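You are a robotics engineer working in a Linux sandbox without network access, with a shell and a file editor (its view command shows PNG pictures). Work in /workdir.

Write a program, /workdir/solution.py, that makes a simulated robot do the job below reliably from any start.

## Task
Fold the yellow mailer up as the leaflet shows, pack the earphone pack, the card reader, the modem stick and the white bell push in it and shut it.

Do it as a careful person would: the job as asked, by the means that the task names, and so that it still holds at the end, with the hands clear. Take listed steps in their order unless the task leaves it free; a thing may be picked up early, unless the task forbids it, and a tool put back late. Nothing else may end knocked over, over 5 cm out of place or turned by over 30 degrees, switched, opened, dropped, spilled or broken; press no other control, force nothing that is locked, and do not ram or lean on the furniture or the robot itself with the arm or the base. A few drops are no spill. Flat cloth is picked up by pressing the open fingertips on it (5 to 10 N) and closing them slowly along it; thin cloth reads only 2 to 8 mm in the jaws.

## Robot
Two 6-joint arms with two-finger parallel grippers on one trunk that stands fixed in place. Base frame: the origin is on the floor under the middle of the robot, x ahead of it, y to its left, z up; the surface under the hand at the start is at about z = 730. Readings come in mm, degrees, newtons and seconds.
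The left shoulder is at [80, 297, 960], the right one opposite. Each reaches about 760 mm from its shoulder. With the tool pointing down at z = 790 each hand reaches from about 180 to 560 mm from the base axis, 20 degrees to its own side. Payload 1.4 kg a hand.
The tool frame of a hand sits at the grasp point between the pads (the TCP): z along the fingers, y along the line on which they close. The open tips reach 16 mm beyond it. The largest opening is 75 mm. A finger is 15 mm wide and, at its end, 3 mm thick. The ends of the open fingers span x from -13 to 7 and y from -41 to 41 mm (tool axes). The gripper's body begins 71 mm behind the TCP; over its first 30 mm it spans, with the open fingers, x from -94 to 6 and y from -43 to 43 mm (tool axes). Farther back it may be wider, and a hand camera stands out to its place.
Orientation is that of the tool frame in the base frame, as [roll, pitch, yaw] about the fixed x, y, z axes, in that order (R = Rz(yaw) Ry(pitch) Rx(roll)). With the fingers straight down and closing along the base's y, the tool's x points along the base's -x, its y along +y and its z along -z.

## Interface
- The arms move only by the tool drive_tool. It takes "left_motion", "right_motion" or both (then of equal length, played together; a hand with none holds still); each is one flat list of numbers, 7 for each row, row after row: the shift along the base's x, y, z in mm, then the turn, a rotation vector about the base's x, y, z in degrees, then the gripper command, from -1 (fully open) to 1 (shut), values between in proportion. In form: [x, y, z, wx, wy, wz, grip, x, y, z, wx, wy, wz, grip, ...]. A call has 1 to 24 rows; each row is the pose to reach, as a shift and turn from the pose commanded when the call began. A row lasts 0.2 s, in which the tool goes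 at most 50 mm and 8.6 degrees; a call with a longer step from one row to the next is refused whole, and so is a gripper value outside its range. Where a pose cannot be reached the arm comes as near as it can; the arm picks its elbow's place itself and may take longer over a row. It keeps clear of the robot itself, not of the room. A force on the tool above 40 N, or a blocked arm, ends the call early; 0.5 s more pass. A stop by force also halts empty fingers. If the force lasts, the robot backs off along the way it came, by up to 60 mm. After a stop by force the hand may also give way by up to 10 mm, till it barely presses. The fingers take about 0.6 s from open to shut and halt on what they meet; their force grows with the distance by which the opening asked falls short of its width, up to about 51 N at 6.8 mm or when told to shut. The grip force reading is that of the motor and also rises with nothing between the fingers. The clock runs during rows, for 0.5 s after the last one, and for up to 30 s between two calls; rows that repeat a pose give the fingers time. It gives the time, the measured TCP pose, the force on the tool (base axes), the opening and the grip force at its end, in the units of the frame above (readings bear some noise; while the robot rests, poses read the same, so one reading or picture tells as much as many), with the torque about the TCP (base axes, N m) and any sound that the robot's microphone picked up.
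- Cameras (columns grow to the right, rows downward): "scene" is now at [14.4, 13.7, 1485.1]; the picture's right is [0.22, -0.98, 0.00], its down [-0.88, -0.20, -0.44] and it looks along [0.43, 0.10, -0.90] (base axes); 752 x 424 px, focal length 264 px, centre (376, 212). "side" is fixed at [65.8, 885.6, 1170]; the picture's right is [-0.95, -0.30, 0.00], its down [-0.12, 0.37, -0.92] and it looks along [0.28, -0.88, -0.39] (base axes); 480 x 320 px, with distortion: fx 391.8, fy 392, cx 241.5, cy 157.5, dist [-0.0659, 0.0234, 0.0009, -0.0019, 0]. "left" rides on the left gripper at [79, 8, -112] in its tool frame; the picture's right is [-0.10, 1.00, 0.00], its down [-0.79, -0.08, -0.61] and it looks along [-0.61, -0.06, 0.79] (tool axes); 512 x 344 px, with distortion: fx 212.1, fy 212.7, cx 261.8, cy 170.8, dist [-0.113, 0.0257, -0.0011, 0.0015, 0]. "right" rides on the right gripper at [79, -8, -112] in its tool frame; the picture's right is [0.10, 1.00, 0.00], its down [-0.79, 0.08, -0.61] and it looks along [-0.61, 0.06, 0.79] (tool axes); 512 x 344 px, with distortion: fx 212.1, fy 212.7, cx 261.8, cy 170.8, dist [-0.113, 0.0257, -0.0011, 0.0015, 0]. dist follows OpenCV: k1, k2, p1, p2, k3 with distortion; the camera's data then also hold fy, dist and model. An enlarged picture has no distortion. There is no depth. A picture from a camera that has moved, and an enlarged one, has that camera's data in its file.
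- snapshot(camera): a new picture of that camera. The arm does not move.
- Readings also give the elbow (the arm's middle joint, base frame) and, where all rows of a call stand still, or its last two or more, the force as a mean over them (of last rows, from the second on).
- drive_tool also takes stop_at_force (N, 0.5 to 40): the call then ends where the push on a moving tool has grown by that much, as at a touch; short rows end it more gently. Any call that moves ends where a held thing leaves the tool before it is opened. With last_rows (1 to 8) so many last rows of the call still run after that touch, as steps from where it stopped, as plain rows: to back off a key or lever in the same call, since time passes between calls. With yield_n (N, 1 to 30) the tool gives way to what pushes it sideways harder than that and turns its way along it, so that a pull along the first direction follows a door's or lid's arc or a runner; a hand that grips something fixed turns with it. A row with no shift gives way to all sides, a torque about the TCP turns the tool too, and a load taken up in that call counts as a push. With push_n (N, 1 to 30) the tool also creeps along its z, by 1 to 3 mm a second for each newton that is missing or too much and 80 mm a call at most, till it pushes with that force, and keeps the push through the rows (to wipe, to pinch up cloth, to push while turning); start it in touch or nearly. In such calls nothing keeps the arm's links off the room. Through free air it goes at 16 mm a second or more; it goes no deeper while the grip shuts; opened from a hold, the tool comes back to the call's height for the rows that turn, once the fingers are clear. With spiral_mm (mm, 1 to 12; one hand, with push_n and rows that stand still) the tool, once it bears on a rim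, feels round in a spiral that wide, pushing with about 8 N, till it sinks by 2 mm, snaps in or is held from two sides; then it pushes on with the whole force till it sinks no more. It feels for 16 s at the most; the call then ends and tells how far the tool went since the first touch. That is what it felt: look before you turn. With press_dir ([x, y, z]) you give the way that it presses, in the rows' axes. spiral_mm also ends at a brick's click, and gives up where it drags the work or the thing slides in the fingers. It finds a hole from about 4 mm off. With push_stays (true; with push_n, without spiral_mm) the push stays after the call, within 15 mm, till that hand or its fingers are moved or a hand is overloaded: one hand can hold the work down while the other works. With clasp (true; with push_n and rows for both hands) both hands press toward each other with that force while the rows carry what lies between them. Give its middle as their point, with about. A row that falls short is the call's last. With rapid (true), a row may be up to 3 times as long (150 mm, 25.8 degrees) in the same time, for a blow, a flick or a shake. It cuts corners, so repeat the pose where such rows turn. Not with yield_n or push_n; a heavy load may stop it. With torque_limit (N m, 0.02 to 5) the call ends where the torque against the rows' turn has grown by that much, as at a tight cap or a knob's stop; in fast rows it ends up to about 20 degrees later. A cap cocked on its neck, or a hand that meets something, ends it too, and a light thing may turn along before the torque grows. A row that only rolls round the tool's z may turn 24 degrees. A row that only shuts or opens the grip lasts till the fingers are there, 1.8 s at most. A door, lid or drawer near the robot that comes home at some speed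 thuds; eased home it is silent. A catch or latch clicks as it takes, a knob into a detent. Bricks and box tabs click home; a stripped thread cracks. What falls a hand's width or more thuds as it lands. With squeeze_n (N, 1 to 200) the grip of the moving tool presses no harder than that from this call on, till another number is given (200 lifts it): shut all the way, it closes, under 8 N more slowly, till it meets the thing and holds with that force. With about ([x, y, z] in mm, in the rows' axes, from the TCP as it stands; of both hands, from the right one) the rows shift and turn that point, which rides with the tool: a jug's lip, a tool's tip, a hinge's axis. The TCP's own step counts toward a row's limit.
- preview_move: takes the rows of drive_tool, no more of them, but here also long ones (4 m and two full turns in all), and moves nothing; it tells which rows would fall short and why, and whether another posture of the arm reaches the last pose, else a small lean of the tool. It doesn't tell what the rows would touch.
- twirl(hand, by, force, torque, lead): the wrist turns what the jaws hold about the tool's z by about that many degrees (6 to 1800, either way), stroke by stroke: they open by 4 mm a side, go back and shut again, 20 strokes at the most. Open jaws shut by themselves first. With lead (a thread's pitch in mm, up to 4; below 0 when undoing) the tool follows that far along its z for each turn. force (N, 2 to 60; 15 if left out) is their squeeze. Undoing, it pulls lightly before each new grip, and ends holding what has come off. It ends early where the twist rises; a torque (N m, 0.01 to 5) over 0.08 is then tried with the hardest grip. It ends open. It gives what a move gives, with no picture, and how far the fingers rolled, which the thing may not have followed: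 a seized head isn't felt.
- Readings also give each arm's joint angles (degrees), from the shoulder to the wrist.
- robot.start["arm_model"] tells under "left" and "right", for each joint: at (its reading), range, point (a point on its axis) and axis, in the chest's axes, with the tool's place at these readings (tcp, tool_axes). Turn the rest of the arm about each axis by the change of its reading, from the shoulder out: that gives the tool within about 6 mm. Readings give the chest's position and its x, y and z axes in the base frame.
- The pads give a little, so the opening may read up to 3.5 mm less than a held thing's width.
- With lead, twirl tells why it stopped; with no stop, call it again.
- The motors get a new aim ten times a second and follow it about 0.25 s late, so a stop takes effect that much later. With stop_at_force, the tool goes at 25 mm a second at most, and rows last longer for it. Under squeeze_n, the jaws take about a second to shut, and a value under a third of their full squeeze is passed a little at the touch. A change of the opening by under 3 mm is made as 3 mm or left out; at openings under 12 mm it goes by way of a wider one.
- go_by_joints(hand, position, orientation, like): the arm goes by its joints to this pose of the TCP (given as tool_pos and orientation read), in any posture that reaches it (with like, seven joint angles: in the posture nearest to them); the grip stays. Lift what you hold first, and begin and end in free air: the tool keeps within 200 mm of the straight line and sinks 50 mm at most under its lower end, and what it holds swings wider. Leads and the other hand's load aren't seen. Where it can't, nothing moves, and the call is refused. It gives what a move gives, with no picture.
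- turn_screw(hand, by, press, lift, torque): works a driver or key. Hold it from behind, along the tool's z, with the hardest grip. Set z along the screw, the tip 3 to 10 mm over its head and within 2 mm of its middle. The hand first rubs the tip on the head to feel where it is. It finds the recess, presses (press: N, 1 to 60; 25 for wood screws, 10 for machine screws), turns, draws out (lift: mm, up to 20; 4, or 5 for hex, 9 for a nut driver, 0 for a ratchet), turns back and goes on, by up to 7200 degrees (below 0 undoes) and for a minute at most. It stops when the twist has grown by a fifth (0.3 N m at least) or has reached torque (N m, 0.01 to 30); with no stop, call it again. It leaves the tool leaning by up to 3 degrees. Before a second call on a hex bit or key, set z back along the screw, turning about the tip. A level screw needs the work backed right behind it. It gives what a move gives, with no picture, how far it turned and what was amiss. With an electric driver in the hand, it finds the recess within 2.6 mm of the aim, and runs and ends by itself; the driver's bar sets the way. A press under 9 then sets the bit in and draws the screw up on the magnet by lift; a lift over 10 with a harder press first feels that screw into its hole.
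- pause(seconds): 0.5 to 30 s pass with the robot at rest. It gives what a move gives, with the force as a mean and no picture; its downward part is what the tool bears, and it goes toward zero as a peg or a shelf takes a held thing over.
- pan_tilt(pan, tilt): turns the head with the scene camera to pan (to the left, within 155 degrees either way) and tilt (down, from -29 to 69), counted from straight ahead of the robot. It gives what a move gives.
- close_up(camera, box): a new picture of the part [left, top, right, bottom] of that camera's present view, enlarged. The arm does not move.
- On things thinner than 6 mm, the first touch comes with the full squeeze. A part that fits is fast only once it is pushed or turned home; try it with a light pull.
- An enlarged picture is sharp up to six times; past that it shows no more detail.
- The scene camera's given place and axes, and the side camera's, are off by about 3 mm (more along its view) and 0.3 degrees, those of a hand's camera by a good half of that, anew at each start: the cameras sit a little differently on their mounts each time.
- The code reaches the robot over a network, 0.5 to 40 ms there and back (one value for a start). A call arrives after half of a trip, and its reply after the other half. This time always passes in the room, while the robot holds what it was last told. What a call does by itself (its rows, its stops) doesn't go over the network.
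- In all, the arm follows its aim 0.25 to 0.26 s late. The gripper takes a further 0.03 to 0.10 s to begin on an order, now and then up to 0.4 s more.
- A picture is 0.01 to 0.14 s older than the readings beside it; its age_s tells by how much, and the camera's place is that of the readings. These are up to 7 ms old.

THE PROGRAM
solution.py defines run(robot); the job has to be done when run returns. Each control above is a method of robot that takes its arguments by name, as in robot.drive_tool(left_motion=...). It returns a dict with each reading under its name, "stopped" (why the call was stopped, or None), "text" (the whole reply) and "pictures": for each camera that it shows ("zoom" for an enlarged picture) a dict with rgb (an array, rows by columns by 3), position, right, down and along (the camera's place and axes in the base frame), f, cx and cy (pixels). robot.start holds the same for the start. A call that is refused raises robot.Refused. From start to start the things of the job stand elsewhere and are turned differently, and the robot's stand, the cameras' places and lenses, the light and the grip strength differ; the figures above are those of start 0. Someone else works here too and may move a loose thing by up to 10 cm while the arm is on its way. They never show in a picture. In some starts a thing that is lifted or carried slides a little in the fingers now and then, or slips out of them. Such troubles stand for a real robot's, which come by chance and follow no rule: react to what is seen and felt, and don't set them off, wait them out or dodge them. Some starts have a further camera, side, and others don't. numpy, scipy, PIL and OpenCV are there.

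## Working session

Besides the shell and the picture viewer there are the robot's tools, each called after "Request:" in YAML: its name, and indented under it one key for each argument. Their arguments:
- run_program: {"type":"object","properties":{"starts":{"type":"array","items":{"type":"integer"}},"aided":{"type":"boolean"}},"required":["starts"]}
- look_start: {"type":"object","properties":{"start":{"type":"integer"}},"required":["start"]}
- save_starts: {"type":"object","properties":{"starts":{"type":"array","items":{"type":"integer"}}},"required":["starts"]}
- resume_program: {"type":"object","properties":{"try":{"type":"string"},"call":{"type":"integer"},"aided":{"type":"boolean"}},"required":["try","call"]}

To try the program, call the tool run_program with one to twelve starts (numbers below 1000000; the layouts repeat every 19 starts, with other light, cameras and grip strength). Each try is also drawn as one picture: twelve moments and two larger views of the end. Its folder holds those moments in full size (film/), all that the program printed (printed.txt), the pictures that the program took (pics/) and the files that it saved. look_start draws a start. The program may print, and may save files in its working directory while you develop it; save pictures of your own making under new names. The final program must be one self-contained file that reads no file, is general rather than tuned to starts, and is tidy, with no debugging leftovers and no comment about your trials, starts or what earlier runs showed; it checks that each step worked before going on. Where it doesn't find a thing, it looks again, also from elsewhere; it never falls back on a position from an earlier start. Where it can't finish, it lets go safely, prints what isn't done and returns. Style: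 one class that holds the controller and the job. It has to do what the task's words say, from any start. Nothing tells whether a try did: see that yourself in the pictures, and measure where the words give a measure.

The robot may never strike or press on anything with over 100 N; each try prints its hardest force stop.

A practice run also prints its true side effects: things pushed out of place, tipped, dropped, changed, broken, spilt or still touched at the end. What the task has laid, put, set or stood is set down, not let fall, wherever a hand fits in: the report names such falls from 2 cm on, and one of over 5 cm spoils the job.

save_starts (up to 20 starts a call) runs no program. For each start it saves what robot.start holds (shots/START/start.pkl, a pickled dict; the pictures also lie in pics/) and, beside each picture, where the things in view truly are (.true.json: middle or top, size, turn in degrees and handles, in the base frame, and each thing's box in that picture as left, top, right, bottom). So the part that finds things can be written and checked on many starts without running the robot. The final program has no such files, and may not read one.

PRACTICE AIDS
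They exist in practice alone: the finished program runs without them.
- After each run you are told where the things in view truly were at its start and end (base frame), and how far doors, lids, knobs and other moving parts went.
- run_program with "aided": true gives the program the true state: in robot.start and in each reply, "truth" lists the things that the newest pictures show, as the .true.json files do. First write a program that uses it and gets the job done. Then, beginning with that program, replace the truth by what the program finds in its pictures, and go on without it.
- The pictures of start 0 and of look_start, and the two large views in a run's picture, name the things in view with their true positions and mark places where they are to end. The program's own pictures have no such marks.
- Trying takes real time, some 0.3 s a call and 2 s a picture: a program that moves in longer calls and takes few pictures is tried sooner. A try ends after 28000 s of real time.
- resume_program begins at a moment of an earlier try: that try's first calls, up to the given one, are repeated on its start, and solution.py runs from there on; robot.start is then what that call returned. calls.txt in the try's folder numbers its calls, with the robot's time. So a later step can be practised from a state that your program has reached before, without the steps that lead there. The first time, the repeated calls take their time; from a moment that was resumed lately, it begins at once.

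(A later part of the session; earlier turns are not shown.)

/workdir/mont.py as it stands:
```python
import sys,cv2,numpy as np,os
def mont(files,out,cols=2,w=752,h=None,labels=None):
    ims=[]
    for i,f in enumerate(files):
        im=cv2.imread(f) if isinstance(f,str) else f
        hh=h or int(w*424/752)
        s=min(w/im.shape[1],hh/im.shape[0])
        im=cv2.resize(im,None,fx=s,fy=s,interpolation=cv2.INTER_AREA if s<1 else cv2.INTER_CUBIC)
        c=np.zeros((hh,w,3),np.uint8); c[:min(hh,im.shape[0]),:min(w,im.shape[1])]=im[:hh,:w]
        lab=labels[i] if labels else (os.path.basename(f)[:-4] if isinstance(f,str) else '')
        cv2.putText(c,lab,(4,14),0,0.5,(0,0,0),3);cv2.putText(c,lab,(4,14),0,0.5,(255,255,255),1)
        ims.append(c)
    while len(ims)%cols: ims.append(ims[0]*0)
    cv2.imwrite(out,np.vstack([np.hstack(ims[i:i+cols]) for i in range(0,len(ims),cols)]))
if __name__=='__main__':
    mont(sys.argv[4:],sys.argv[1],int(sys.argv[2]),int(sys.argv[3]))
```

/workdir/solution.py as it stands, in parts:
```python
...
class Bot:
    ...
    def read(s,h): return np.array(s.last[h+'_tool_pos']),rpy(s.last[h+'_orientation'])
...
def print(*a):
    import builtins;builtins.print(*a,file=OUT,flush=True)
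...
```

View /workdir/v/a.png

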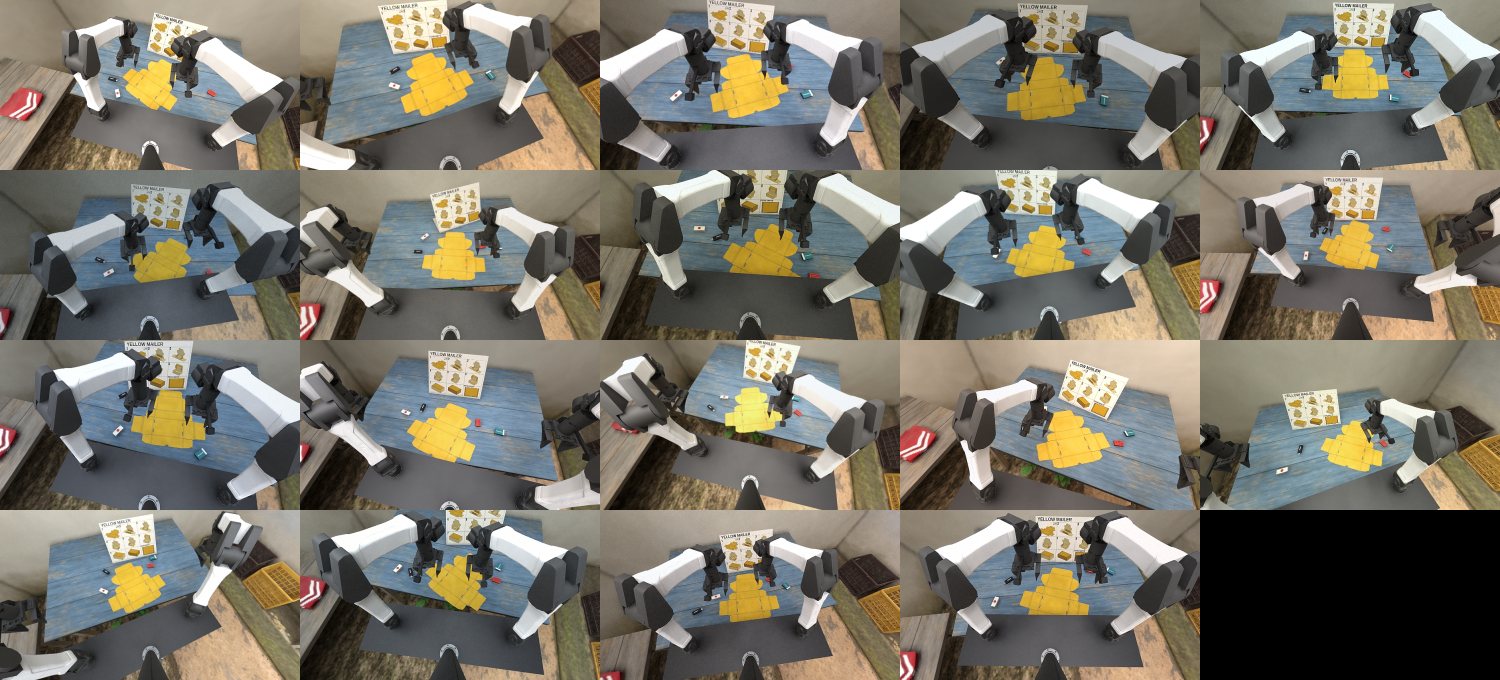

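```bash
mkdir -p /workdir/src; cd /workdir; cat > src/0_head.py <<'E'
"""Fold the yellow mailer, pack the four things in it and shut it.

Lengths are in mm, angles in degrees, forces in N. The mailer's own frame has its origin on the table
under the middle of the base, x toward the lid and y to the left. Moves are written for the left hand
and mirrored for the right one.
"""
from collections import namedtuple

import cv2
import numpy as np
from scipy.spatial.transform import Rotation

LEFT, RIGHT = 'left', 'right'
HANDS = (LEFT, RIGHT)
SIDE = {LEFT: 1, RIGHT: -1}
OTHER = {LEFT: RIGHT, RIGHT: LEFT}
TABLE = 730.0
CARD = 3.0
FULL = 75.0
DOWN = np.diag([-1.0, 1.0, -1.0])

JOINT_LOW = np.array([-148, -88, 2, -88, 2, -118.0])
JOINT_HIGH = np.array([173, 118, 175, 88, 178, 118.0])
JOINT_HOME = np.array([0, 0, 90, 90, 90, 0.0])
JOINT_POINTS = np.array([[60, 0, 919.1], [80, 0, 960], [80, 0, 1224], [325, 0, 1284], [364.5, 0, 1210], [325, 0, 1174.7]])
STIFFNESS = np.array([80, 75, 80, 20, 20, 20.0])
STICTION = np.array([0.28, 0.8, 0.65, 0.5, 0.44, 0.42])
ARM_PRIOR = np.array([3] * 6 + [6, 6, 3] + [2.5] * 3 + [0.5, 0.5, 0.7])

# A fingertip's place: point, the tool's rotation, opening, the tip's shift along the jaws, push.
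Aim = namedtuple('Aim', 'point rotation opening shift force')
Panel = namedtuple('Panel', 'parent hinge axis outline')


def rot(vector):
    return cv2.Rodrigues(np.radians(np.array(vector, float)))[0]


def rx(angle):
    return rot([angle, 0, 0])


def ry(angle):
    return rot([0, angle, 0])


def rz(angle):
    return rot([0, 0, angle])


def rotvec(matrix):
    return np.degrees(Rotation.from_matrix(matrix).as_rotvec())


def sin(angle):
    return np.sin(np.radians(angle))


def cos(angle):
    return np.cos(np.radians(angle))


def chain(hand, joints):
    """The tool's place and rotation, and a point on each joint's axis and that axis."""
    side = SIDE[hand]
    homes = JOINT_POINTS + [0, 300 * side, 0]
    directions = np.array([[0, 0, -side], [0, 1, 0], [0, 1, 0], [0, 1, 0], [side, 0, 0], [0, 0, side]], float)
    turn, shift, points, axes = np.eye(3), np.zeros(3), [], []
    for home, direction, angle in zip(homes, directions, joints - JOINT_HOME):
        points.append(turn @ home + shift)
        axes.append(turn @ direction)
        step = rot(direction * angle)
        shift = shift + turn @ (home - step @ home)
        turn = turn @ step
    return turn @ [281, 300 * side, 1043.7] + shift, turn @ DOWN, np.array(points), np.array(axes)


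def inverse(hand, place, rotation, joints):
    """Joint angles near the given ones that bring the tool to this pose."""
    for _ in range(40):
        at, turn, points, axes = chain(hand, joints)
        miss = np.r_[place - at, 200 * np.radians(rotvec(rotation @ turn.T))]
        if np.abs(miss).max() < 0.05:
            break
        jacobian = np.vstack([np.cross(axes, at - points).T, 200 * axes.T])
        step = np.degrees(np.linalg.solve(jacobian.T @ jacobian + 25 * np.eye(6), jacobian.T @ miss))
        joints = joints + step * min(1, 20 / np.abs(step).max())
    return joints


def arm_errors(hand, joints):
    """How joint offsets, a shifted base, a shifted tool and a tilted base displace and turn the tool."""
    at, turn, points, axes = chain(hand, joints)
    shift = np.hstack([np.radians(np.cross(axes, at - points).T), np.eye(3), turn,
                       np.radians(np.cross(np.eye(3), at - points[0]).T)])
    return np.vstack([shift, np.hstack([axes.T, np.zeros((3, 6)), np.eye(3)])])


def mailer_panels():
    """The flat blank as a tree of hinged panels."""
    def mirrored(outline):
        return [(x, -y) for x, y in reversed(outline)]

    def both(outline):
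        return outline + mirrored(outline)

    panels = {
        'base': Panel(None, (0, 0), (1, 0), both([(-61.5, 98.2), (61.5, 98.2)])),
        'front': Panel('base', (-61.5, 0), (0, 1), both(
            [(-113.5, 2), (-115, 5.6), (-118.6, 9.2), (-124.3, 11), (-124.3, 95.3), (-61.5, 95.3)])),
        'back': Panel('base', (61.5, 0), (0, -1), both([(61.5, 95.3), (124.5, 95.3)])),
        'lid': Panel('back', (124.5, 0), (0, -1), both([(124.5, 87.7), (243.5, 87.7)])),
        'flap': Panel('lid', (243.5, 0), (0, -1), both(
            [(243.5, 82.3), (279, 82.3), (287.5, 80.5), (294.5, 76), (299, 69), (300.8, 60.5)])),
    }
    for hand, side in SIDE.items():
        for name, parent, y, outline in (
                ('front ear', 'front', 95.3,
                 [(-122.3, 95.3), (-120.3, 127), (-106.5, 152.3), (-69, 152.3), (-64.3, 148), (-64.3, 95.3)]),
                ('back ear', 'back', 95.3,
                 [(64.5, 95.3), (64.5, 148), (69, 152.3), (106.5, 152.3), (120.5, 127), (122.3, 95.3)]),
                ('wing', 'lid', 87.7, [(127, 87.7), (128.7, 96), (132.8, 105), (140, 114), (152, 125), (165, 133.5),
                                       (178, 140.7), (218.8, 140.7), (237.4, 87.7)]),
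                ('outer', 'base', 98.2,
                 [(-61.5, 98.2), (-63.2, 104), (-63.2, 161.5), (63.2, 161.5), (63.2, 104), (61.5, 98.2)]),
                ('top', hand + ' outer', 161.5, [(-58.8, 161.5), (-58.6, 168.3), (58.6, 168.3), (58.8, 161.5)]),
                ('inner', hand + ' top', 168.3, [(-58.6, 168.3), (-55.7, 229), (55.7, 229), (58.6, 168.3)])):
            panels[f'{hand} {name}'] = Panel(parent, (0, y * side), (side, 0), outline if side > 0 else mirrored(outline))
    return {name: panel._replace(outline=np.array(panel.outline, float)) for name, panel in panels.items()}


PANELS = mailer_panels()


def panel_frames(pose, angles):
    """For each panel the rotation and shift that take the flat blank's points to the base frame."""
    frames = {'base': (rz(pose[2]), np.array([pose[0], pose[1], TABLE + CARD / 2]))}
    for name, panel in PANELS.items():
        if panel.parent:
            turn, shift = frames[panel.parent]
            fold, hinge = rot(np.r_[panel.axis, 0] * angles.get(name, 0)), np.r_[panel.hinge, 0]
            frames[name] = turn @ fold, shift + turn @ (hinge - fold @ hinge)
    return frames


def inside(outline, points):
    a, b, x, y = outline, np.roll(outline, -1, 0), points[..., :1], points[..., 1:2]
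    with np.errstate(all='ignore'):
        crossing = a[:, 0] + (y - a[:, 1]) * (b[:, 0] - a[:, 0]) / (b[:, 1] - a[:, 1])
        return (((a[:, 1] > y) != (b[:, 1] > y)) & (x < crossing)).sum(-1) % 2 == 1


def rim(outline, step):
    """Points along an outline, each with its outward direction."""
    after = np.roll(outline, -1, 0)
    sense = np.sign(np.sum(outline[:, 0] * after[:, 1] - outline[:, 1] * after[:, 0]))
    rows = []
    for a, b in zip(outline, after):
        length = np.linalg.norm(b - a)
        count, (x, y) = int(round(length / step)), sense * (b - a) / length
        rows += [np.r_[a + (b - a) * (i + 0.5) / count, y, -x] for i in range(count)]
    return np.array(rows)


def blank_rim(step):
    """The same for the outer edge of the whole flat blank, without the tabs."""
    rows = np.vstack([rim(panel.outline, step) for panel in PANELS.values()])
    for reach in (1.5, 5.5):
        rows = rows[~np.any([inside(p.outline, rows[:, :2] + reach * rows[:, 2:]) for p in PANELS.values()], 0)]
    return rows[~((np.abs(rows[:, 1]) > 228) & (np.abs(np.abs(rows[:, 0]) - 32) < 14))]


def project(picture, points):
    offset = points - picture['position']
    depth = offset @ picture['along']
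    depth = np.where(depth > 5, depth, np.nan)
    x, y = offset @ picture['right'] / depth, offset @ picture['down'] / depth
    if picture.get('dist') is not None:
        k1, k2, p1, p2, k3 = picture['dist']
        r = x * x + y * y
        gain = 1 + k1 * r + k2 * r * r + k3 * r ** 3
        x, y = x * gain + 2 * p1 * x * y + p2 * (r + 2 * x * x), y * gain + p1 * (r + 2 * y * y) + 2 * p2 * x * y
    return np.stack([picture['cx'] + picture['f'] * x, picture['cy'] + picture.get('fy', picture['f']) * y], -1) - 0.5


def displaced(picture, change, about):
    """The picture with its camera shifted by change[:3] and turned by change[3:] about a point."""
    turn = rot(change[3:])
    axes = {key: turn @ picture[key] for key in ('right', 'down', 'along')}
    return {**picture, **axes, 'position': about + change[:3] + turn @ (picture['position'] - about)}


def sample(image, pixels):
    pixels = np.nan_to_num(pixels, nan=-9).astype(np.float32)
    return cv2.remap(image, pixels[..., 0], pixels[..., 1], cv2.INTER_LINEAR,
                     borderMode=cv2.BORDER_CONSTANT, borderValue=(np.nan,) * 4)


class Unfinished(Exception):
    """A step that did not work even when tried again."""


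E
cat > src/1_motion.py <<'E'
class MailerJob:
    def __init__(self, robot):
        self.robot = robot
        self.now = robot.start
        self.pose = np.zeros(3)
        self.angles = {}
        self.scene = None
        self.scene_error = np.zeros(6)
        self.arm = {hand: np.zeros(len(ARM_PRIOR)) for hand in HANDS}
        self.stiction = {hand: STICTION.copy() for hand in HANDS}
        self.sag = {hand: np.zeros(6) for hand in HANDS}
        self.aims, self.ordered, self.joints, self.slack = {}, {}, {}, {}
        for hand in HANDS:
            self.take_reading(hand)

    # ------------------------------------------------------------------ moving the arms

    def call(self, control, **arguments):
        reply = getattr(self.robot, control)(**arguments)
        if 'left_tool_pos' in reply:
            self.now = reply
        return reply

    def read_joints(self, hand):
        return np.delete(self.now[hand + '_joint angles'], 2)

    def read_tool(self, hand):
        turn = Rotation.from_euler('xyz', self.now[hand + '_orientation'], degrees=True).as_matrix()
        return np.array(self.now[hand + '_tool_pos'], float), turn

    def true_tool(self, hand):
        place, turn = self.read_tool(hand)
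        error = arm_errors(hand, self.read_joints(hand)) @ self.arm[hand]
        return place + error[:3], rot(error[3:]) @ turn

    def take_reading(self, hand):
        """Go on from where the hand is, as the robot does after a stop."""
        place, turn = self.true_tool(hand)
        opening = self.aims[hand].opening if hand in self.aims else FULL
        self.aims[hand] = Aim(place + turn @ [-1, 0, 16], turn, opening, 0, np.zeros(3))
        self.ordered[hand] = self.read_tool(hand)
        self.joints[hand] = self.read_joints(hand)
        self.slack[hand] = np.zeros(6)

    def aim(self, hand, point, angles, opening=0, finger=0, force=(0, 0, 0), pose=None):
        """A fingertip's place in the mailer's frame, or in the frame of another pose on the table.

        angles: the yaw, the tilt of the jaws' line and the tilt about that line. At yaw 0 the jaws close
        along y and finger 1 is the outer one; at yaw -90 they close along x and finger 1 is the far one.
        """
        pose = self.pose if pose is None else pose
        mirror = np.diag([1, SIDE[hand], 1])
        frame = rz(pose[2]) @ mirror
        turn = frame @ rz(angles[0]) @ rx(-angles[1]) @ ry(-angles[2]) @ DOWN @ mirror
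        return Aim(frame @ point + [pose[0], pose[1], TABLE], turn, opening, SIDE[hand] * finger * opening / 2, frame @ force)

    def tip(self, hand, finger=0):
        """Where that fingertip is now, in the same terms."""
        place, turn = self.true_tool(hand)
        point = place + turn @ [-1, SIDE[hand] * finger * self.now[hand + '_opening'] / 2, 16]
        return rz(-self.pose[2]) @ (point - [self.pose[0], self.pose[1], TABLE]) * [1, SIDE[hand], 1]

    def order(self, hand, aim):
        """The pose to command so that the soft, sticking arm really comes to the aim and pushes as asked."""
        tip = np.array([-1, aim.shift, 16])
        error = arm_errors(hand, self.joints[hand]) @ self.arm[hand]
        joints = inverse(hand, aim.point - aim.rotation @ tip - error[:3], rot(-error[3:]) @ aim.rotation, self.joints[hand])
        at, turn, points, axes = chain(hand, joints)
        joints = joints + np.degrees(np.cross(axes, at + turn @ tip - points) @ aim.force / 1000 / STIFFNESS)
        self.slack[hand] = np.clip(self.slack[hand] + (joints - self.joints[hand]) / 0.2, -1, 1)
        self.joints[hand] = joints = np.clip(joints, JOINT_LOW + 2, JOINT_HIGH - 2)
        return chain(hand, joints + self.slack[hand] * self.stiction[hand] - self.sag[hand])[:2]

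    def move(self, paths, speed=1.0, wait=0, **options):
        """Take each hand through its aims, the hands in step with each other. False if the robot stopped."""
        paths = {hand: [path] if isinstance(path, Aim) else path for hand, path in paths.items()}
        rows = {hand: [] for hand in paths}
        for index in range(max(len(path) for path in paths.values())):
            legs = {hand: (self.aims[hand], path[min(index, len(path) - 1)]) for hand, path in paths.items()}
            count = int(np.ceil(max(max(np.linalg.norm(b.point - a.point) / 30, np.linalg.norm(b.force - a.force) / 8,
                                        np.linalg.norm(rotvec(b.rotation @ a.rotation.T)) / 6, 0.01)
                                    for a, b in legs.values()) / speed))
            for hand, (a, b) in legs.items():
                turn = rotvec(b.rotation @ a.rotation.T)
                for part in np.linspace(0, 1, count + 1)[1:]:
                    aim = Aim(*[u + part * (v - u) for u, v in zip(a, b)])._replace(rotation=rot(part * turn) @ a.rotation)
                    rows[hand].append((*self.order(hand, aim), aim.opening))
                self.aims[hand] = b
        return self.drive({hand: path + path[-1:] * wait for hand, path in rows.items()}, **options)

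    def drive(self, rows, **options):
        for first in range(0, len(next(iter(rows.values()))), 24):
            motions = {}
            for hand, path in rows.items():
                (place, turn), part = self.ordered[hand], path[first:first + 24]
                motions[hand + '_motion'] = [float(value) for at, to, opening in part
                                             for value in (*(at - place), *rotvec(to @ turn.T), 1 - 2 * opening / FULL)]
                self.ordered[hand] = part[-1][:2]
            reply = self.call('drive_tool', **motions, rapid=True, **options)
            if reply['stopped'] or any('out of reach' in key for key in reply):
                for hand in rows:
                    self.take_reading(hand)
                return False
        return True

    def parked(self, hand):
        return self.aim(hand, (300, 400, 170), (0, 0, 10), FULL, pose=np.zeros(3))

    def rest_exactly(self, hand):
        """Park by an absolute move, which also settles what the robot takes as its commanded pose."""
        aim = self.parked(hand)
        place, turn = self.order(hand, aim)
        self.call('go_by_joints', hand=hand, position=place.tolist(),
                  orientation=Rotation.from_matrix(turn).as_euler('xyz', degrees=True).tolist())
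        self.aims[hand], self.ordered[hand] = aim, (place, turn)

E
cat > src/2_vision.py <<'E'
    # ------------------------------------------------------------------ seeing

    @staticmethod
    def with_colours(picture):
        picture = {key: np.array(value) if isinstance(value, list) else value for key, value in picture.items()}
        smooth = cv2.GaussianBlur(picture['rgb'].astype(np.float32), (0, 0), 0.7)
        yellow = (smooth[..., 0] + smooth[..., 1]) / 2 - smooth[..., 2]
        return {**picture, 'smooth': smooth, 'yellow': yellow, 'chroma': yellow / (smooth.mean(2) + 12), 'value': smooth.max(2)}

    def snapshot(self, camera):
        return self.with_colours(self.call('snapshot', camera=camera)['pictures'][camera])

    def enlarged(self, points):
        """A close picture from the head of the part of the table that holds these points."""
        pixels = project(self.scene, points)
        size = np.array(self.scene['rgb'].shape[1::-1])
        half = size * min(0.5, np.max(np.ptp(pixels, axis=0) / 2 / size))
        middle = np.clip((pixels.min(0) + pixels.max(0)) / 2, half, size - half)
        box = np.r_[middle - half, middle + half].round().astype(int).tolist()
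        picture = self.with_colours(self.call('close_up', camera='scene', box=box)['pictures']['zoom'])
        return displaced(picture, self.scene_error, picture['position'])

    @staticmethod
    def from_above(picture, layer, xs, ys, height):
        grid = np.stack([*np.meshgrid(xs, ys, indexing='ij'), np.full((len(xs), len(ys)), TABLE + height)], -1)
        return sample(picture[layer], project(picture, grid))

    def find_blank(self, picture):
        """The flat blank's rough pose, by matching its shape with what is yellow."""
        cell, half = 5.0, 66
        xs, ys = np.arange(-250, 1000, cell), np.arange(-700, 700, cell)
        chroma, value = (np.nan_to_num(self.from_above(picture, layer, xs, ys, CARD)) for layer in ('chroma', 'value'))
        seen = np.where((chroma > 0.6) & (value > 90), 1, np.where(value > 70, -1, -0.2)).astype(np.float32)
        found = []
        for yaw in range(-90, 91, 3):
            shape = np.zeros((2 * half + 1,) * 2, np.uint8)
            for panel in PANELS.values():
                corners = panel.outline @ rz(yaw)[:2, :2].T / cell + half
                cv2.fillPoly(shape, [(corners[:, ::-1] * 16).astype(np.int32)], 1, shift=4)
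            template = 2 * shape.astype(np.float32) - cv2.dilate(shape, np.ones((9, 9), np.uint8))
            _, score, _, (column, row) = cv2.minMaxLoc(cv2.matchTemplate(seen, template, cv2.TM_CCORR))
            found.append((score / shape.sum(), xs[row + half], ys[column + half], yaw))
        score, *pose = max(found)
        return np.array(pose) if score > 0.5 else None

    @staticmethod
    def yellow_edges(picture, pixels, normals, reach):
        """How far along each normal the yellow ends, and whether it does."""
        steps = np.arange(-reach - 3, reach + 3.01, 0.5)
        lines = pixels[:, None] + steps[None, :, None] * normals[:, None]
        yellow, chroma, value = (sample(picture[layer], lines) for layer in ('yellow', 'chroma', 'value'))
        slope, steps = np.nan_to_num(yellow[:, 5:-7] - yellow[:, 7:-5]), steps[6:-6]
        border = (chroma[:, :-12] > 0.55) & (chroma[:, 12:] < 0.3) & (value[:, 12:] > 0.35 * value[:, :-12])
        score = np.where(border, slope, 0) * np.exp(-0.5 * (steps / (reach + 1)) ** 2)
        best, rows = score.argmax(1), np.arange(len(pixels))
        found = (score[rows, best] > 8) & (best > 0) & (best < len(steps) - 1)
        best = np.clip(best, 1, len(steps) - 2)
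        before, peak, after = (slope[rows, best + k] for k in (-1, 0, 1))
        fine = np.clip((before - after) / 2 / np.minimum(before - 2 * peak + after, -1e-6), -1, 1)
        return steps[best] + fine / 2, found

    def fit_flat(self, picture, model, spread, reaches):
        """Fit the flat blank's edge. model(x) gives the camera and the pose; returns x, its information, the points met."""
        edge = blank_rim(5)
        points, outward = np.c_[edge[:, :2], np.full(len(edge), CARD)], np.c_[edge[:, 2:], np.zeros(len(edge))]

        def pixels(x, shift=0):
            camera, pose = model(x)
            return project(camera, (points + shift) @ rz(pose[2]).T + [pose[0], pose[1], TABLE])

        x, prior = np.zeros(len(spread)), np.diag(np.array(spread, float) ** -2)
        for reach in reaches:
            at = pixels(x)
            normals = (pixels(x, np.cross([0, 0, 1], outward)) - at)[:, ::-1] * [1, -1]
            normals *= (np.sign(np.sum((pixels(x, outward) - at) * normals, 1)) / np.linalg.norm(normals, axis=1))[:, None]
            gaps, found = self.yellow_edges(picture, at, normals, reach)
            jacobian = np.stack([np.sum((pixels(x + 0.05 * e) - at) * normals, 1) / 0.05 for e in np.eye(len(x))], 1)[found]
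            gaps, step = gaps[found], np.zeros(len(x))
            for _ in range(6):
                weights = 1 / (1 + ((gaps - jacobian @ step) / (0.2 * reach + 0.2)) ** 2) / (0.25 * reach + 0.5) ** 2
                information = jacobian.T @ (jacobian * weights[:, None]) + prior
                step = np.linalg.solve(information, jacobian.T @ (weights * gaps) - prior @ x)
            x = x + step
        return x, information, int(np.sum(np.abs(gaps - jacobian @ step) < 1))

    def survey(self):
        """Find the flat blank and make it the mark that the head camera is trued by."""
        for pan, tilt in ((0, 62), (15, 55), (-15, 55)):
            self.call('pan_tilt', pan=pan, tilt=tilt)
            self.scene, self.scene_error = self.snapshot('scene'), np.zeros(6)
            rough = self.find_blank(self.scene)
            if rough is None:
                continue
            edge = blank_rim(20)
            picture = self.enlarged(np.c_[edge[:, :2] + 30 * edge[:, 2:], np.zeros(len(edge))] @ rz(rough[2]).T
                                    + [rough[0], rough[1], TABLE])
            x, _, met = self.fit_flat(picture, lambda x: (displaced(picture, x[3:], picture['position']), rough + x[:3]),
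                                      [30, 30, 10, 3, 3, 4, 0.4, 0.4, 0.4], (16, 10, 6, 4, 2, 2))
            if met > 120:
                self.pose, self.scene_error = rough + x[:3], x[3:]
                return
        raise Unfinished('the mailer was not found')

    def calibrate(self):
        """Learn from the hand cameras' views of the flat blank where the hands really are, and how the joints stick."""
        views = [((330, 50, 60), (-90, 0, 35)), ((400, 90, 60), (0, 10, 30)), ((440, 70, 90), (-70, 10, 20)),
                 ((350, 60, 70), (-30, -10, 0)), ((300, 230, 70), (-50, 0, 10)), ((380, 200, 70), (-15, 45, 30)),
                 ((470, 220, 80), (-100, -10, 25)), ((290, 210, 90), (-5, 12, 0))]
        seen, lags = {hand: [] for hand in HANDS}, {hand: [] for hand in HANDS}
        middle = np.array([0, self.pose[1] / 2, 0])
        for index in range(len(views)):
            self.move({hand: self.aim(hand, *views[(index + 4 * (hand == RIGHT)) % len(views)], FULL, pose=middle)
                       for hand in HANDS}, wait=2)
            for hand in HANDS:
                picture, joints, place = self.snapshot(hand), self.read_joints(hand), self.read_tool(hand)[0]
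                lags[hand].append((joints - self.joints[hand], self.slack[hand]))
                errors = arm_errors(hand, joints)
                guess = errors @ self.arm[hand]
                x, information, met = self.fit_flat(picture, lambda x: (displaced(picture, guess + x, place), self.pose),
                                                    [15] * 3 + [5] * 3, (30, 20, 12, 8, 5, 3, 2, 2))
                self.note('view', hand, index, guess + x, x, met)
                if met > 50:
                    noise = 0.3 * np.linalg.inv(information) + np.diag([1.0] * 3 + [0.25] * 3) ** 2
                    seen[hand].append((errors, guess + x, np.linalg.inv(noise)))
                    self.arm[hand] = self.fit_arm(seen[hand])
        for hand in HANDS:
            if len(seen[hand]) < 4:
                raise Unfinished(f'the {hand} hand camera does not show the mailer')
            lag, slack = (np.array(part) for part in zip(*lags[hand]))
            for joint in range(6):
                terms = np.c_[np.ones(len(lag)), -slack[:, joint]]
                sag, stiction = np.linalg.solve(terms.T @ terms + np.eye(2), terms.T @ lag[:, joint])
                self.sag[hand][joint] += sag
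                self.stiction[hand][joint] += stiction
            self.note('lag', hand, lag, slack, self.sag[hand], self.stiction[hand], self.arm[hand],
                      np.array([y - a @ self.arm[hand] for a, y, w in seen[hand]]))

    @staticmethod
    def fit_arm(views):
        weights = np.ones(len(views))
        for _ in range(5):
            normal = sum(k * a.T @ w @ a for k, (a, y, w) in zip(weights, views)) + np.diag(ARM_PRIOR ** -2.0)
            fit = np.linalg.solve(normal, sum(k * a.T @ w @ y for k, (a, y, w) in zip(weights, views)))
            weights = [1 / (1 + (y - a @ fit) @ w @ (y - a @ fit) / 30) for a, y, w in views]
        return fit

E
cat > dev/h.py <<'E'

# ======================= dev harness =======================
import pickle,builtins,time,traceback,base64
np.set_printoptions(precision=1,suppress=True,linewidth=200)
RESUME=None
class Dev(MailerJob):
    KEEP=('pose','angles','scene_error','arm','stiction','sag','aims','ordered','joints','slack')
    def __init__(s,robot):
        s.out=open('out.txt','w');s.n=0;s.log=[];s.marks={};s.T=robot.start.get('truth');s.t0=time.time()
        super().__init__(robot)
        if RESUME:
            d=pickle.loads(base64.b64decode(RESUME));s.n=d.pop('n');d['aims']={h:Aim(*a) for h,a in d['aims'].items()};s.__dict__.update(d)
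            s.scene=s.with_colours({**d['scene'],'rgb':np.zeros((424,752,3),np.uint8)})
    def p(s,*a): builtins.print(s.n,*a,file=s.out,flush=True)
    def note(s,*a): s.log.append(dict(n=s.n,kind='note',a=a))
    def state(s):
        d={k:pickle.loads(pickle.dumps(getattr(s,k))) for k in s.KEEP+getattr(s,'MORE',()) if k!='aims' and hasattr(s,k)}
        d['aims']={h:tuple(a) for h,a in s.aims.items()};d['n']=s.n
        d['scene']=s.scene and {k:v for k,v in s.scene.items() if np.ndim(v)<2};return d
    def mark(s,name): s.marks[name]=s.state();s.p('==',name,'t=%.0f'%s.now['clock'],s.tru())
    def call(s,control,**a):
        r=super().call(control,**a);s.n+=1
        if r.get('truth'):s.T=r['truth']
        s.log.append(dict(n=s.n,kind=control,camera=a.get('camera'),now={k:v for k,v in s.now.items() if k not in('pictures','text','truth','arm_model')},truth=r.get('truth'),pose=s.pose.copy(),angles=dict(s.angles),scene_error=s.scene_error.copy(),arm=dict(s.arm)))
        bad=[r[k] for k in r if 'out of reach' in k]
        if r.get('stopped') or bad:s.p('STOP',r['stopped'],str(bad)[:200])
        if r.get('sound'):s.p('SOUND',r['sound'])
        return r
    def truth(s):
        A={};M=None
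        for t in s.T or []:
            if t['name']=='yellow mailer':M=t
            elif 'now' in t:A[t['name'][14:].replace('wall top','top').replace(' wall','')]=t['now']
        return M,A
    def tru(s):
        M,A=s.truth()
        o=f"M{[int(c) for c in M['centre']]},{M['yaw']+90:.0f},t{M.get('tilt',0):.0f} " if M else ''
        return o+' '.join(''.join(w[0] for w in k.split()[:-1])+k.split()[-1][:2]+'=%.0f'%v for k,v in A.items() if abs(v)>.7)
    def st(s,h,tag='',f=0):
        s.p(tag,h[0],s.tip(h,f),'F',(rz(-s.pose[2])@s.now[h+'_contact_force']*[1,SIDE[h],1]).round().astype(int),'o%.0f'%s.now[h+'_opening'],s.tru())
    def W(s,pt): return rz(s.pose[2])@np.array(pt,float)+[*s.pose[:2],TABLE]
    def over(s,pt=(30,0,50),w=260): return s.enlarged(s.W(pt)+np.array([[0,w,0],[0,-w,0]]))
    def sidecam(s,pt=(0,0,60),w=200):
        if not hasattr(s,'sc'):s.sc=s.snapshot('side')
        c=project(s.sc,s.W(pt));a=w*s.sc['f']/((s.W(pt)-s.sc['position'])@s.sc['along']);h=np.array([a,a*2/3]);c=np.clip(c,h,[480,320]-h)
        s.call('close_up',camera='side',box=np.r_[c-h,c+h].round().astype(int).tolist())
    def save(s): pickle.dump(dict(log=s.log,marks=s.marks),open('log.pkl','wb'))
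def run(robot):
    s=Dev(robot)
    try: experiment(s)
    except Exception: s.p(traceback.format_exc()[-900:])
    s.p('end t=%.0f real=%.0f'%(s.now['clock'],time.time()-s.t0));s.save()
E
cat > mk.sh <<'E'
#!/bin/bash
# mk.sh EXPERIMENT [RUN MARK]
cd /workdir; cat src/*.py dev/h.py dev/$1.py > solution.py
if [ -n "$2" ]; then python3 - $2 $3 <<'P'
import sys,glob,pickle,base64
d=glob.glob('/workdir/runs/'+sys.argv[1]+'*')[0];m=pickle.load(open(d+'/log.pkl','rb'))['marks'][sys.argv[2]]
open('/workdir/solution.py','a').write('RESUME=%r\n'%base64.b64encode(pickle.dumps(m)));print(d.split('/')[-1],m['n'])
P
fi
python3 -c "import solution"
E
cat > lib.py <<'E'
import glob,os,sys,json,pickle
exec(''.join(open(f).read() for f in sorted(glob.glob('/workdir/src/*.py'))))
np.set_printoptions(precision=1,suppress=True,linewidth=200)
from mont import mont
def load(f):
    f=f[:-4] if f.endswith('.png') else f
    p=json.load(open(f+'.json'));p['rgb']=cv2.imread(f+'.png')[:,:,::-1].copy();return MailerJob.with_colours(p)
def rundir(k): return sorted(glob.glob('/workdir/runs/*'))[-1] if k=='-' else glob.glob('/workdir/runs/'+k+'*')[0]
def runlog(k):
    d=rundir(k);L=pickle.load(open(d+'/log.pkl','rb'))['log']
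    fs=[f for f in sorted(glob.glob(d+'/pics/*.png')) if not os.path.basename(f).startswith('000')]
    for e in L:
        f=[f for f in fs if int(os.path.basename(f).split('_')[0])==e['n']]
        if f and e['kind'] in('snapshot','close_up'):e['file']=f[0]
    return L
class Fake:
    def __init__(s,k=6): s.start=pickle.load(open(f'/workdir/shots/{k}/start.pkl','rb'))
E
cat > dev/x1.py <<'E'
def experiment(s):
    for h in HANDS:s.rest_exactly(h)
    s.survey();s.p(s.pose,s.scene_error,s.tru());s.mark('survey')
    s.calibrate();s.move({h:s.parked(h) for h in HANDS},speed=2);s.mark('cal')
    s.snapshot('scene')
E
./mk.sh x1; cat > t1.py <<'E'
from lib import *
import time
for k in range(19):
    r=Fake(k);j=MailerJob(r);t=time.time();p=j.find_blank(j.with_colours(r.start['pictures']['scene']))
    T=[t for t in json.load(open(glob.glob(f'shots/{k}/pics/*scene.true.json')[0])) if t['name']=='yellow mailer'][0] if 0 else None
    print(k,p,round(time.time()-t,2),end='; ')
E
python3 t1.py
```

```text
0 [345. 100. -24.] 0.2; 1 [360. -60.   6.] 0.18; 2 [395. -30.  12.] 0.17; 3 [340.  65.  15.] 0.17; 4 [410. -75.  -6.] 0.17; 5 [ 235. -110.  -39.] 0.18; 6 [395. -15.  -3.] 0.17; 7 [235. -45. -24.] 0.17; 8 [280.  10. -24.] 0.17; 9 [325.  40. -15.] 0.17; 10 [385. -25.   6.] 0.17; 11 [315. 155. -12.] 0.17; 12 None 0.16; 13 [455. -25.  27.] 0.17; 14 [ 380. -150.  -33.] 0.17; 15 [390. -80.   6.] 0.18; 16 [375.  20. -33.] 0.17; 17 [300. -40.   0.] 0.16; 18 [265. -25. -12.] 0.17; 
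```

```bash
cd /workdir; cat > t1.py <<'E'
from lib import *
for k in range(19):
    r=Fake(k);j=MailerJob(r);o=''
    T=[t for t in json.load(open(glob.glob(f'shots/{k}/pics/*scene.true.json')[0])) if t['name']=='yellow mailer'][0]
    for c in('scene','left','right'):
        p=j.with_colours(r.start['pictures'][c]);m=(p['chroma']>.4)&(p['value']>100)
        if c=='scene':
            g=np.array([[x,y,0] for x in range(-40,200,10) for y in range(-70,70,10)])@rz(T['yaw']+90).T+T['centre'];v=np.nanmedian(sample(p['smooth'],project(p,g)[None])[0],0)
            b=p['smooth'][(p['chroma']<-.05)&(p['value']>60)];o+=f"tab{np.median(b,0).astype(int)} "
        else:v=np.median(p['smooth'][m],0)
        o+=f"{v.astype(int)} {((v[0]+v[1])/2-v[2])/(v.mean()+12):.2f} "
    print(k,o)
E
python3 t1.py
```

```text
Traceback (most recent call last):
  File "/workdir/t1.py", line 4, in <module>
    T=[t for t in json.load(open(glob.glob(f'shots/{k}/pics/*scene.true.json')[0])) if t['name']=='yellow mailer'][0]
                                                                                       ~^^^^^^^^
TypeError: string indices must be integers, not 'str'
```

```bash
cd /workdir; python3 -c "
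import json,glob
d=json.load(open(glob.glob('shots/0/pics/*scene.true.json')[0]));print(list(d))"; sed -i "s/\[0\])) if t\['name'\]/[0]))['things'] if t['name']/" t1.py; python3 t1.py
```

```text
['time_s', 'things']
0 tab[135 155 169] [253 217  81] 0.79 [248 206  76] 0.80 [239 198  76] 0.78 
1 tab[117 136 146] [254 201  58] 0.93 [237 191  59] 0.89 [222 172  48] 0.93 
2 tab[117 138 158] [252 203  67] 0.86 [209 167  60] 0.82 [254 198  66] 0.87 
3 tab[ 85 102 112] [186 150  42] 0.91 [237 188  58] 0.89 [227 186  59] 0.87 
4 tab[109 135 149] [233 196  61] 0.87 [197 162  49] 0.88 [254 218  71] 0.85 
5 tab[ 81  92 102] [182 158  53] 0.82 [241 202  69] 0.83 [236 197  67] 0.83 
6 tab[117 137 146] [246 204  73] 0.81 [254 240 108] 0.65 [238 196  73] 0.79 
7 tab[ 92 112 117] [189 151  38] 0.95 [182 139  35] 0.96 [207 161  43] 0.94 
8 tab[109 136 152] [228 192  59] 0.88 [235 193  62] 0.86 [253 207  64] 0.89 
9 tab[116 132 145] [239 193  70] 0.81 [233 199  77] 0.76 [218 186  73] 0.76 
10 tab[ 87 101 118] [207 173  58] 0.83 [225 188  65] 0.83 [216 173  57] 0.85 
11 tab[114 134 153] [249 214  87] 0.74 [250 212  84] 0.75 [247 210  87] 0.73 
12 tab[135 156 169] [243 240 122] 0.56 [222 207 101] 0.60 [227 212 101] 0.61 
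13 tab[128 143 154] [253 210  82] 0.77 [227 183  68] 0.80 [223 174  85] 0.66 
14 tab[119 143 152] [248 215  79] 0.79 [235 200  89] 0.69 [224 183  68] 0.79 
15 tab[106 130 147] [247 205  66] 0.86 [201 161  51] 0.87 [215 172  55] 0.87 
16 tab[80 85 90] [208 174  57] 0.84 [230 184  60] 0.86 [197 168  56] 0.82 
17 tab[100 116 130] [206 162  48] 0.90 [225 176  56] 0.88 [219 169  51] 0.90 
18 tab[109 129 145] [219 173  54] 0.89 [217 175  56] 0.86 [217 173  56] 0.86 
```

```bash
cd /workdir; sed -i 's/(chroma > 0.6) & (value > 90)/(chroma > 0.42) \& (value > 90)/; s/(chroma\[:, :-12\] > 0.55) & (chroma\[:, 12:\] < 0.3)/(chroma[:, :-12] > 0.42) \& (chroma[:, 12:] < 0.25)/' src/2_vision.py; ./mk.sh x1; cat > o.sh <<'E'
#!/bin/bash
for d in $(ls -d /workdir/runs/* | tail -${1:-1}); do echo "# $(basename $d)"; cat $d/out.txt; done
E
```

```text
(no output)
```

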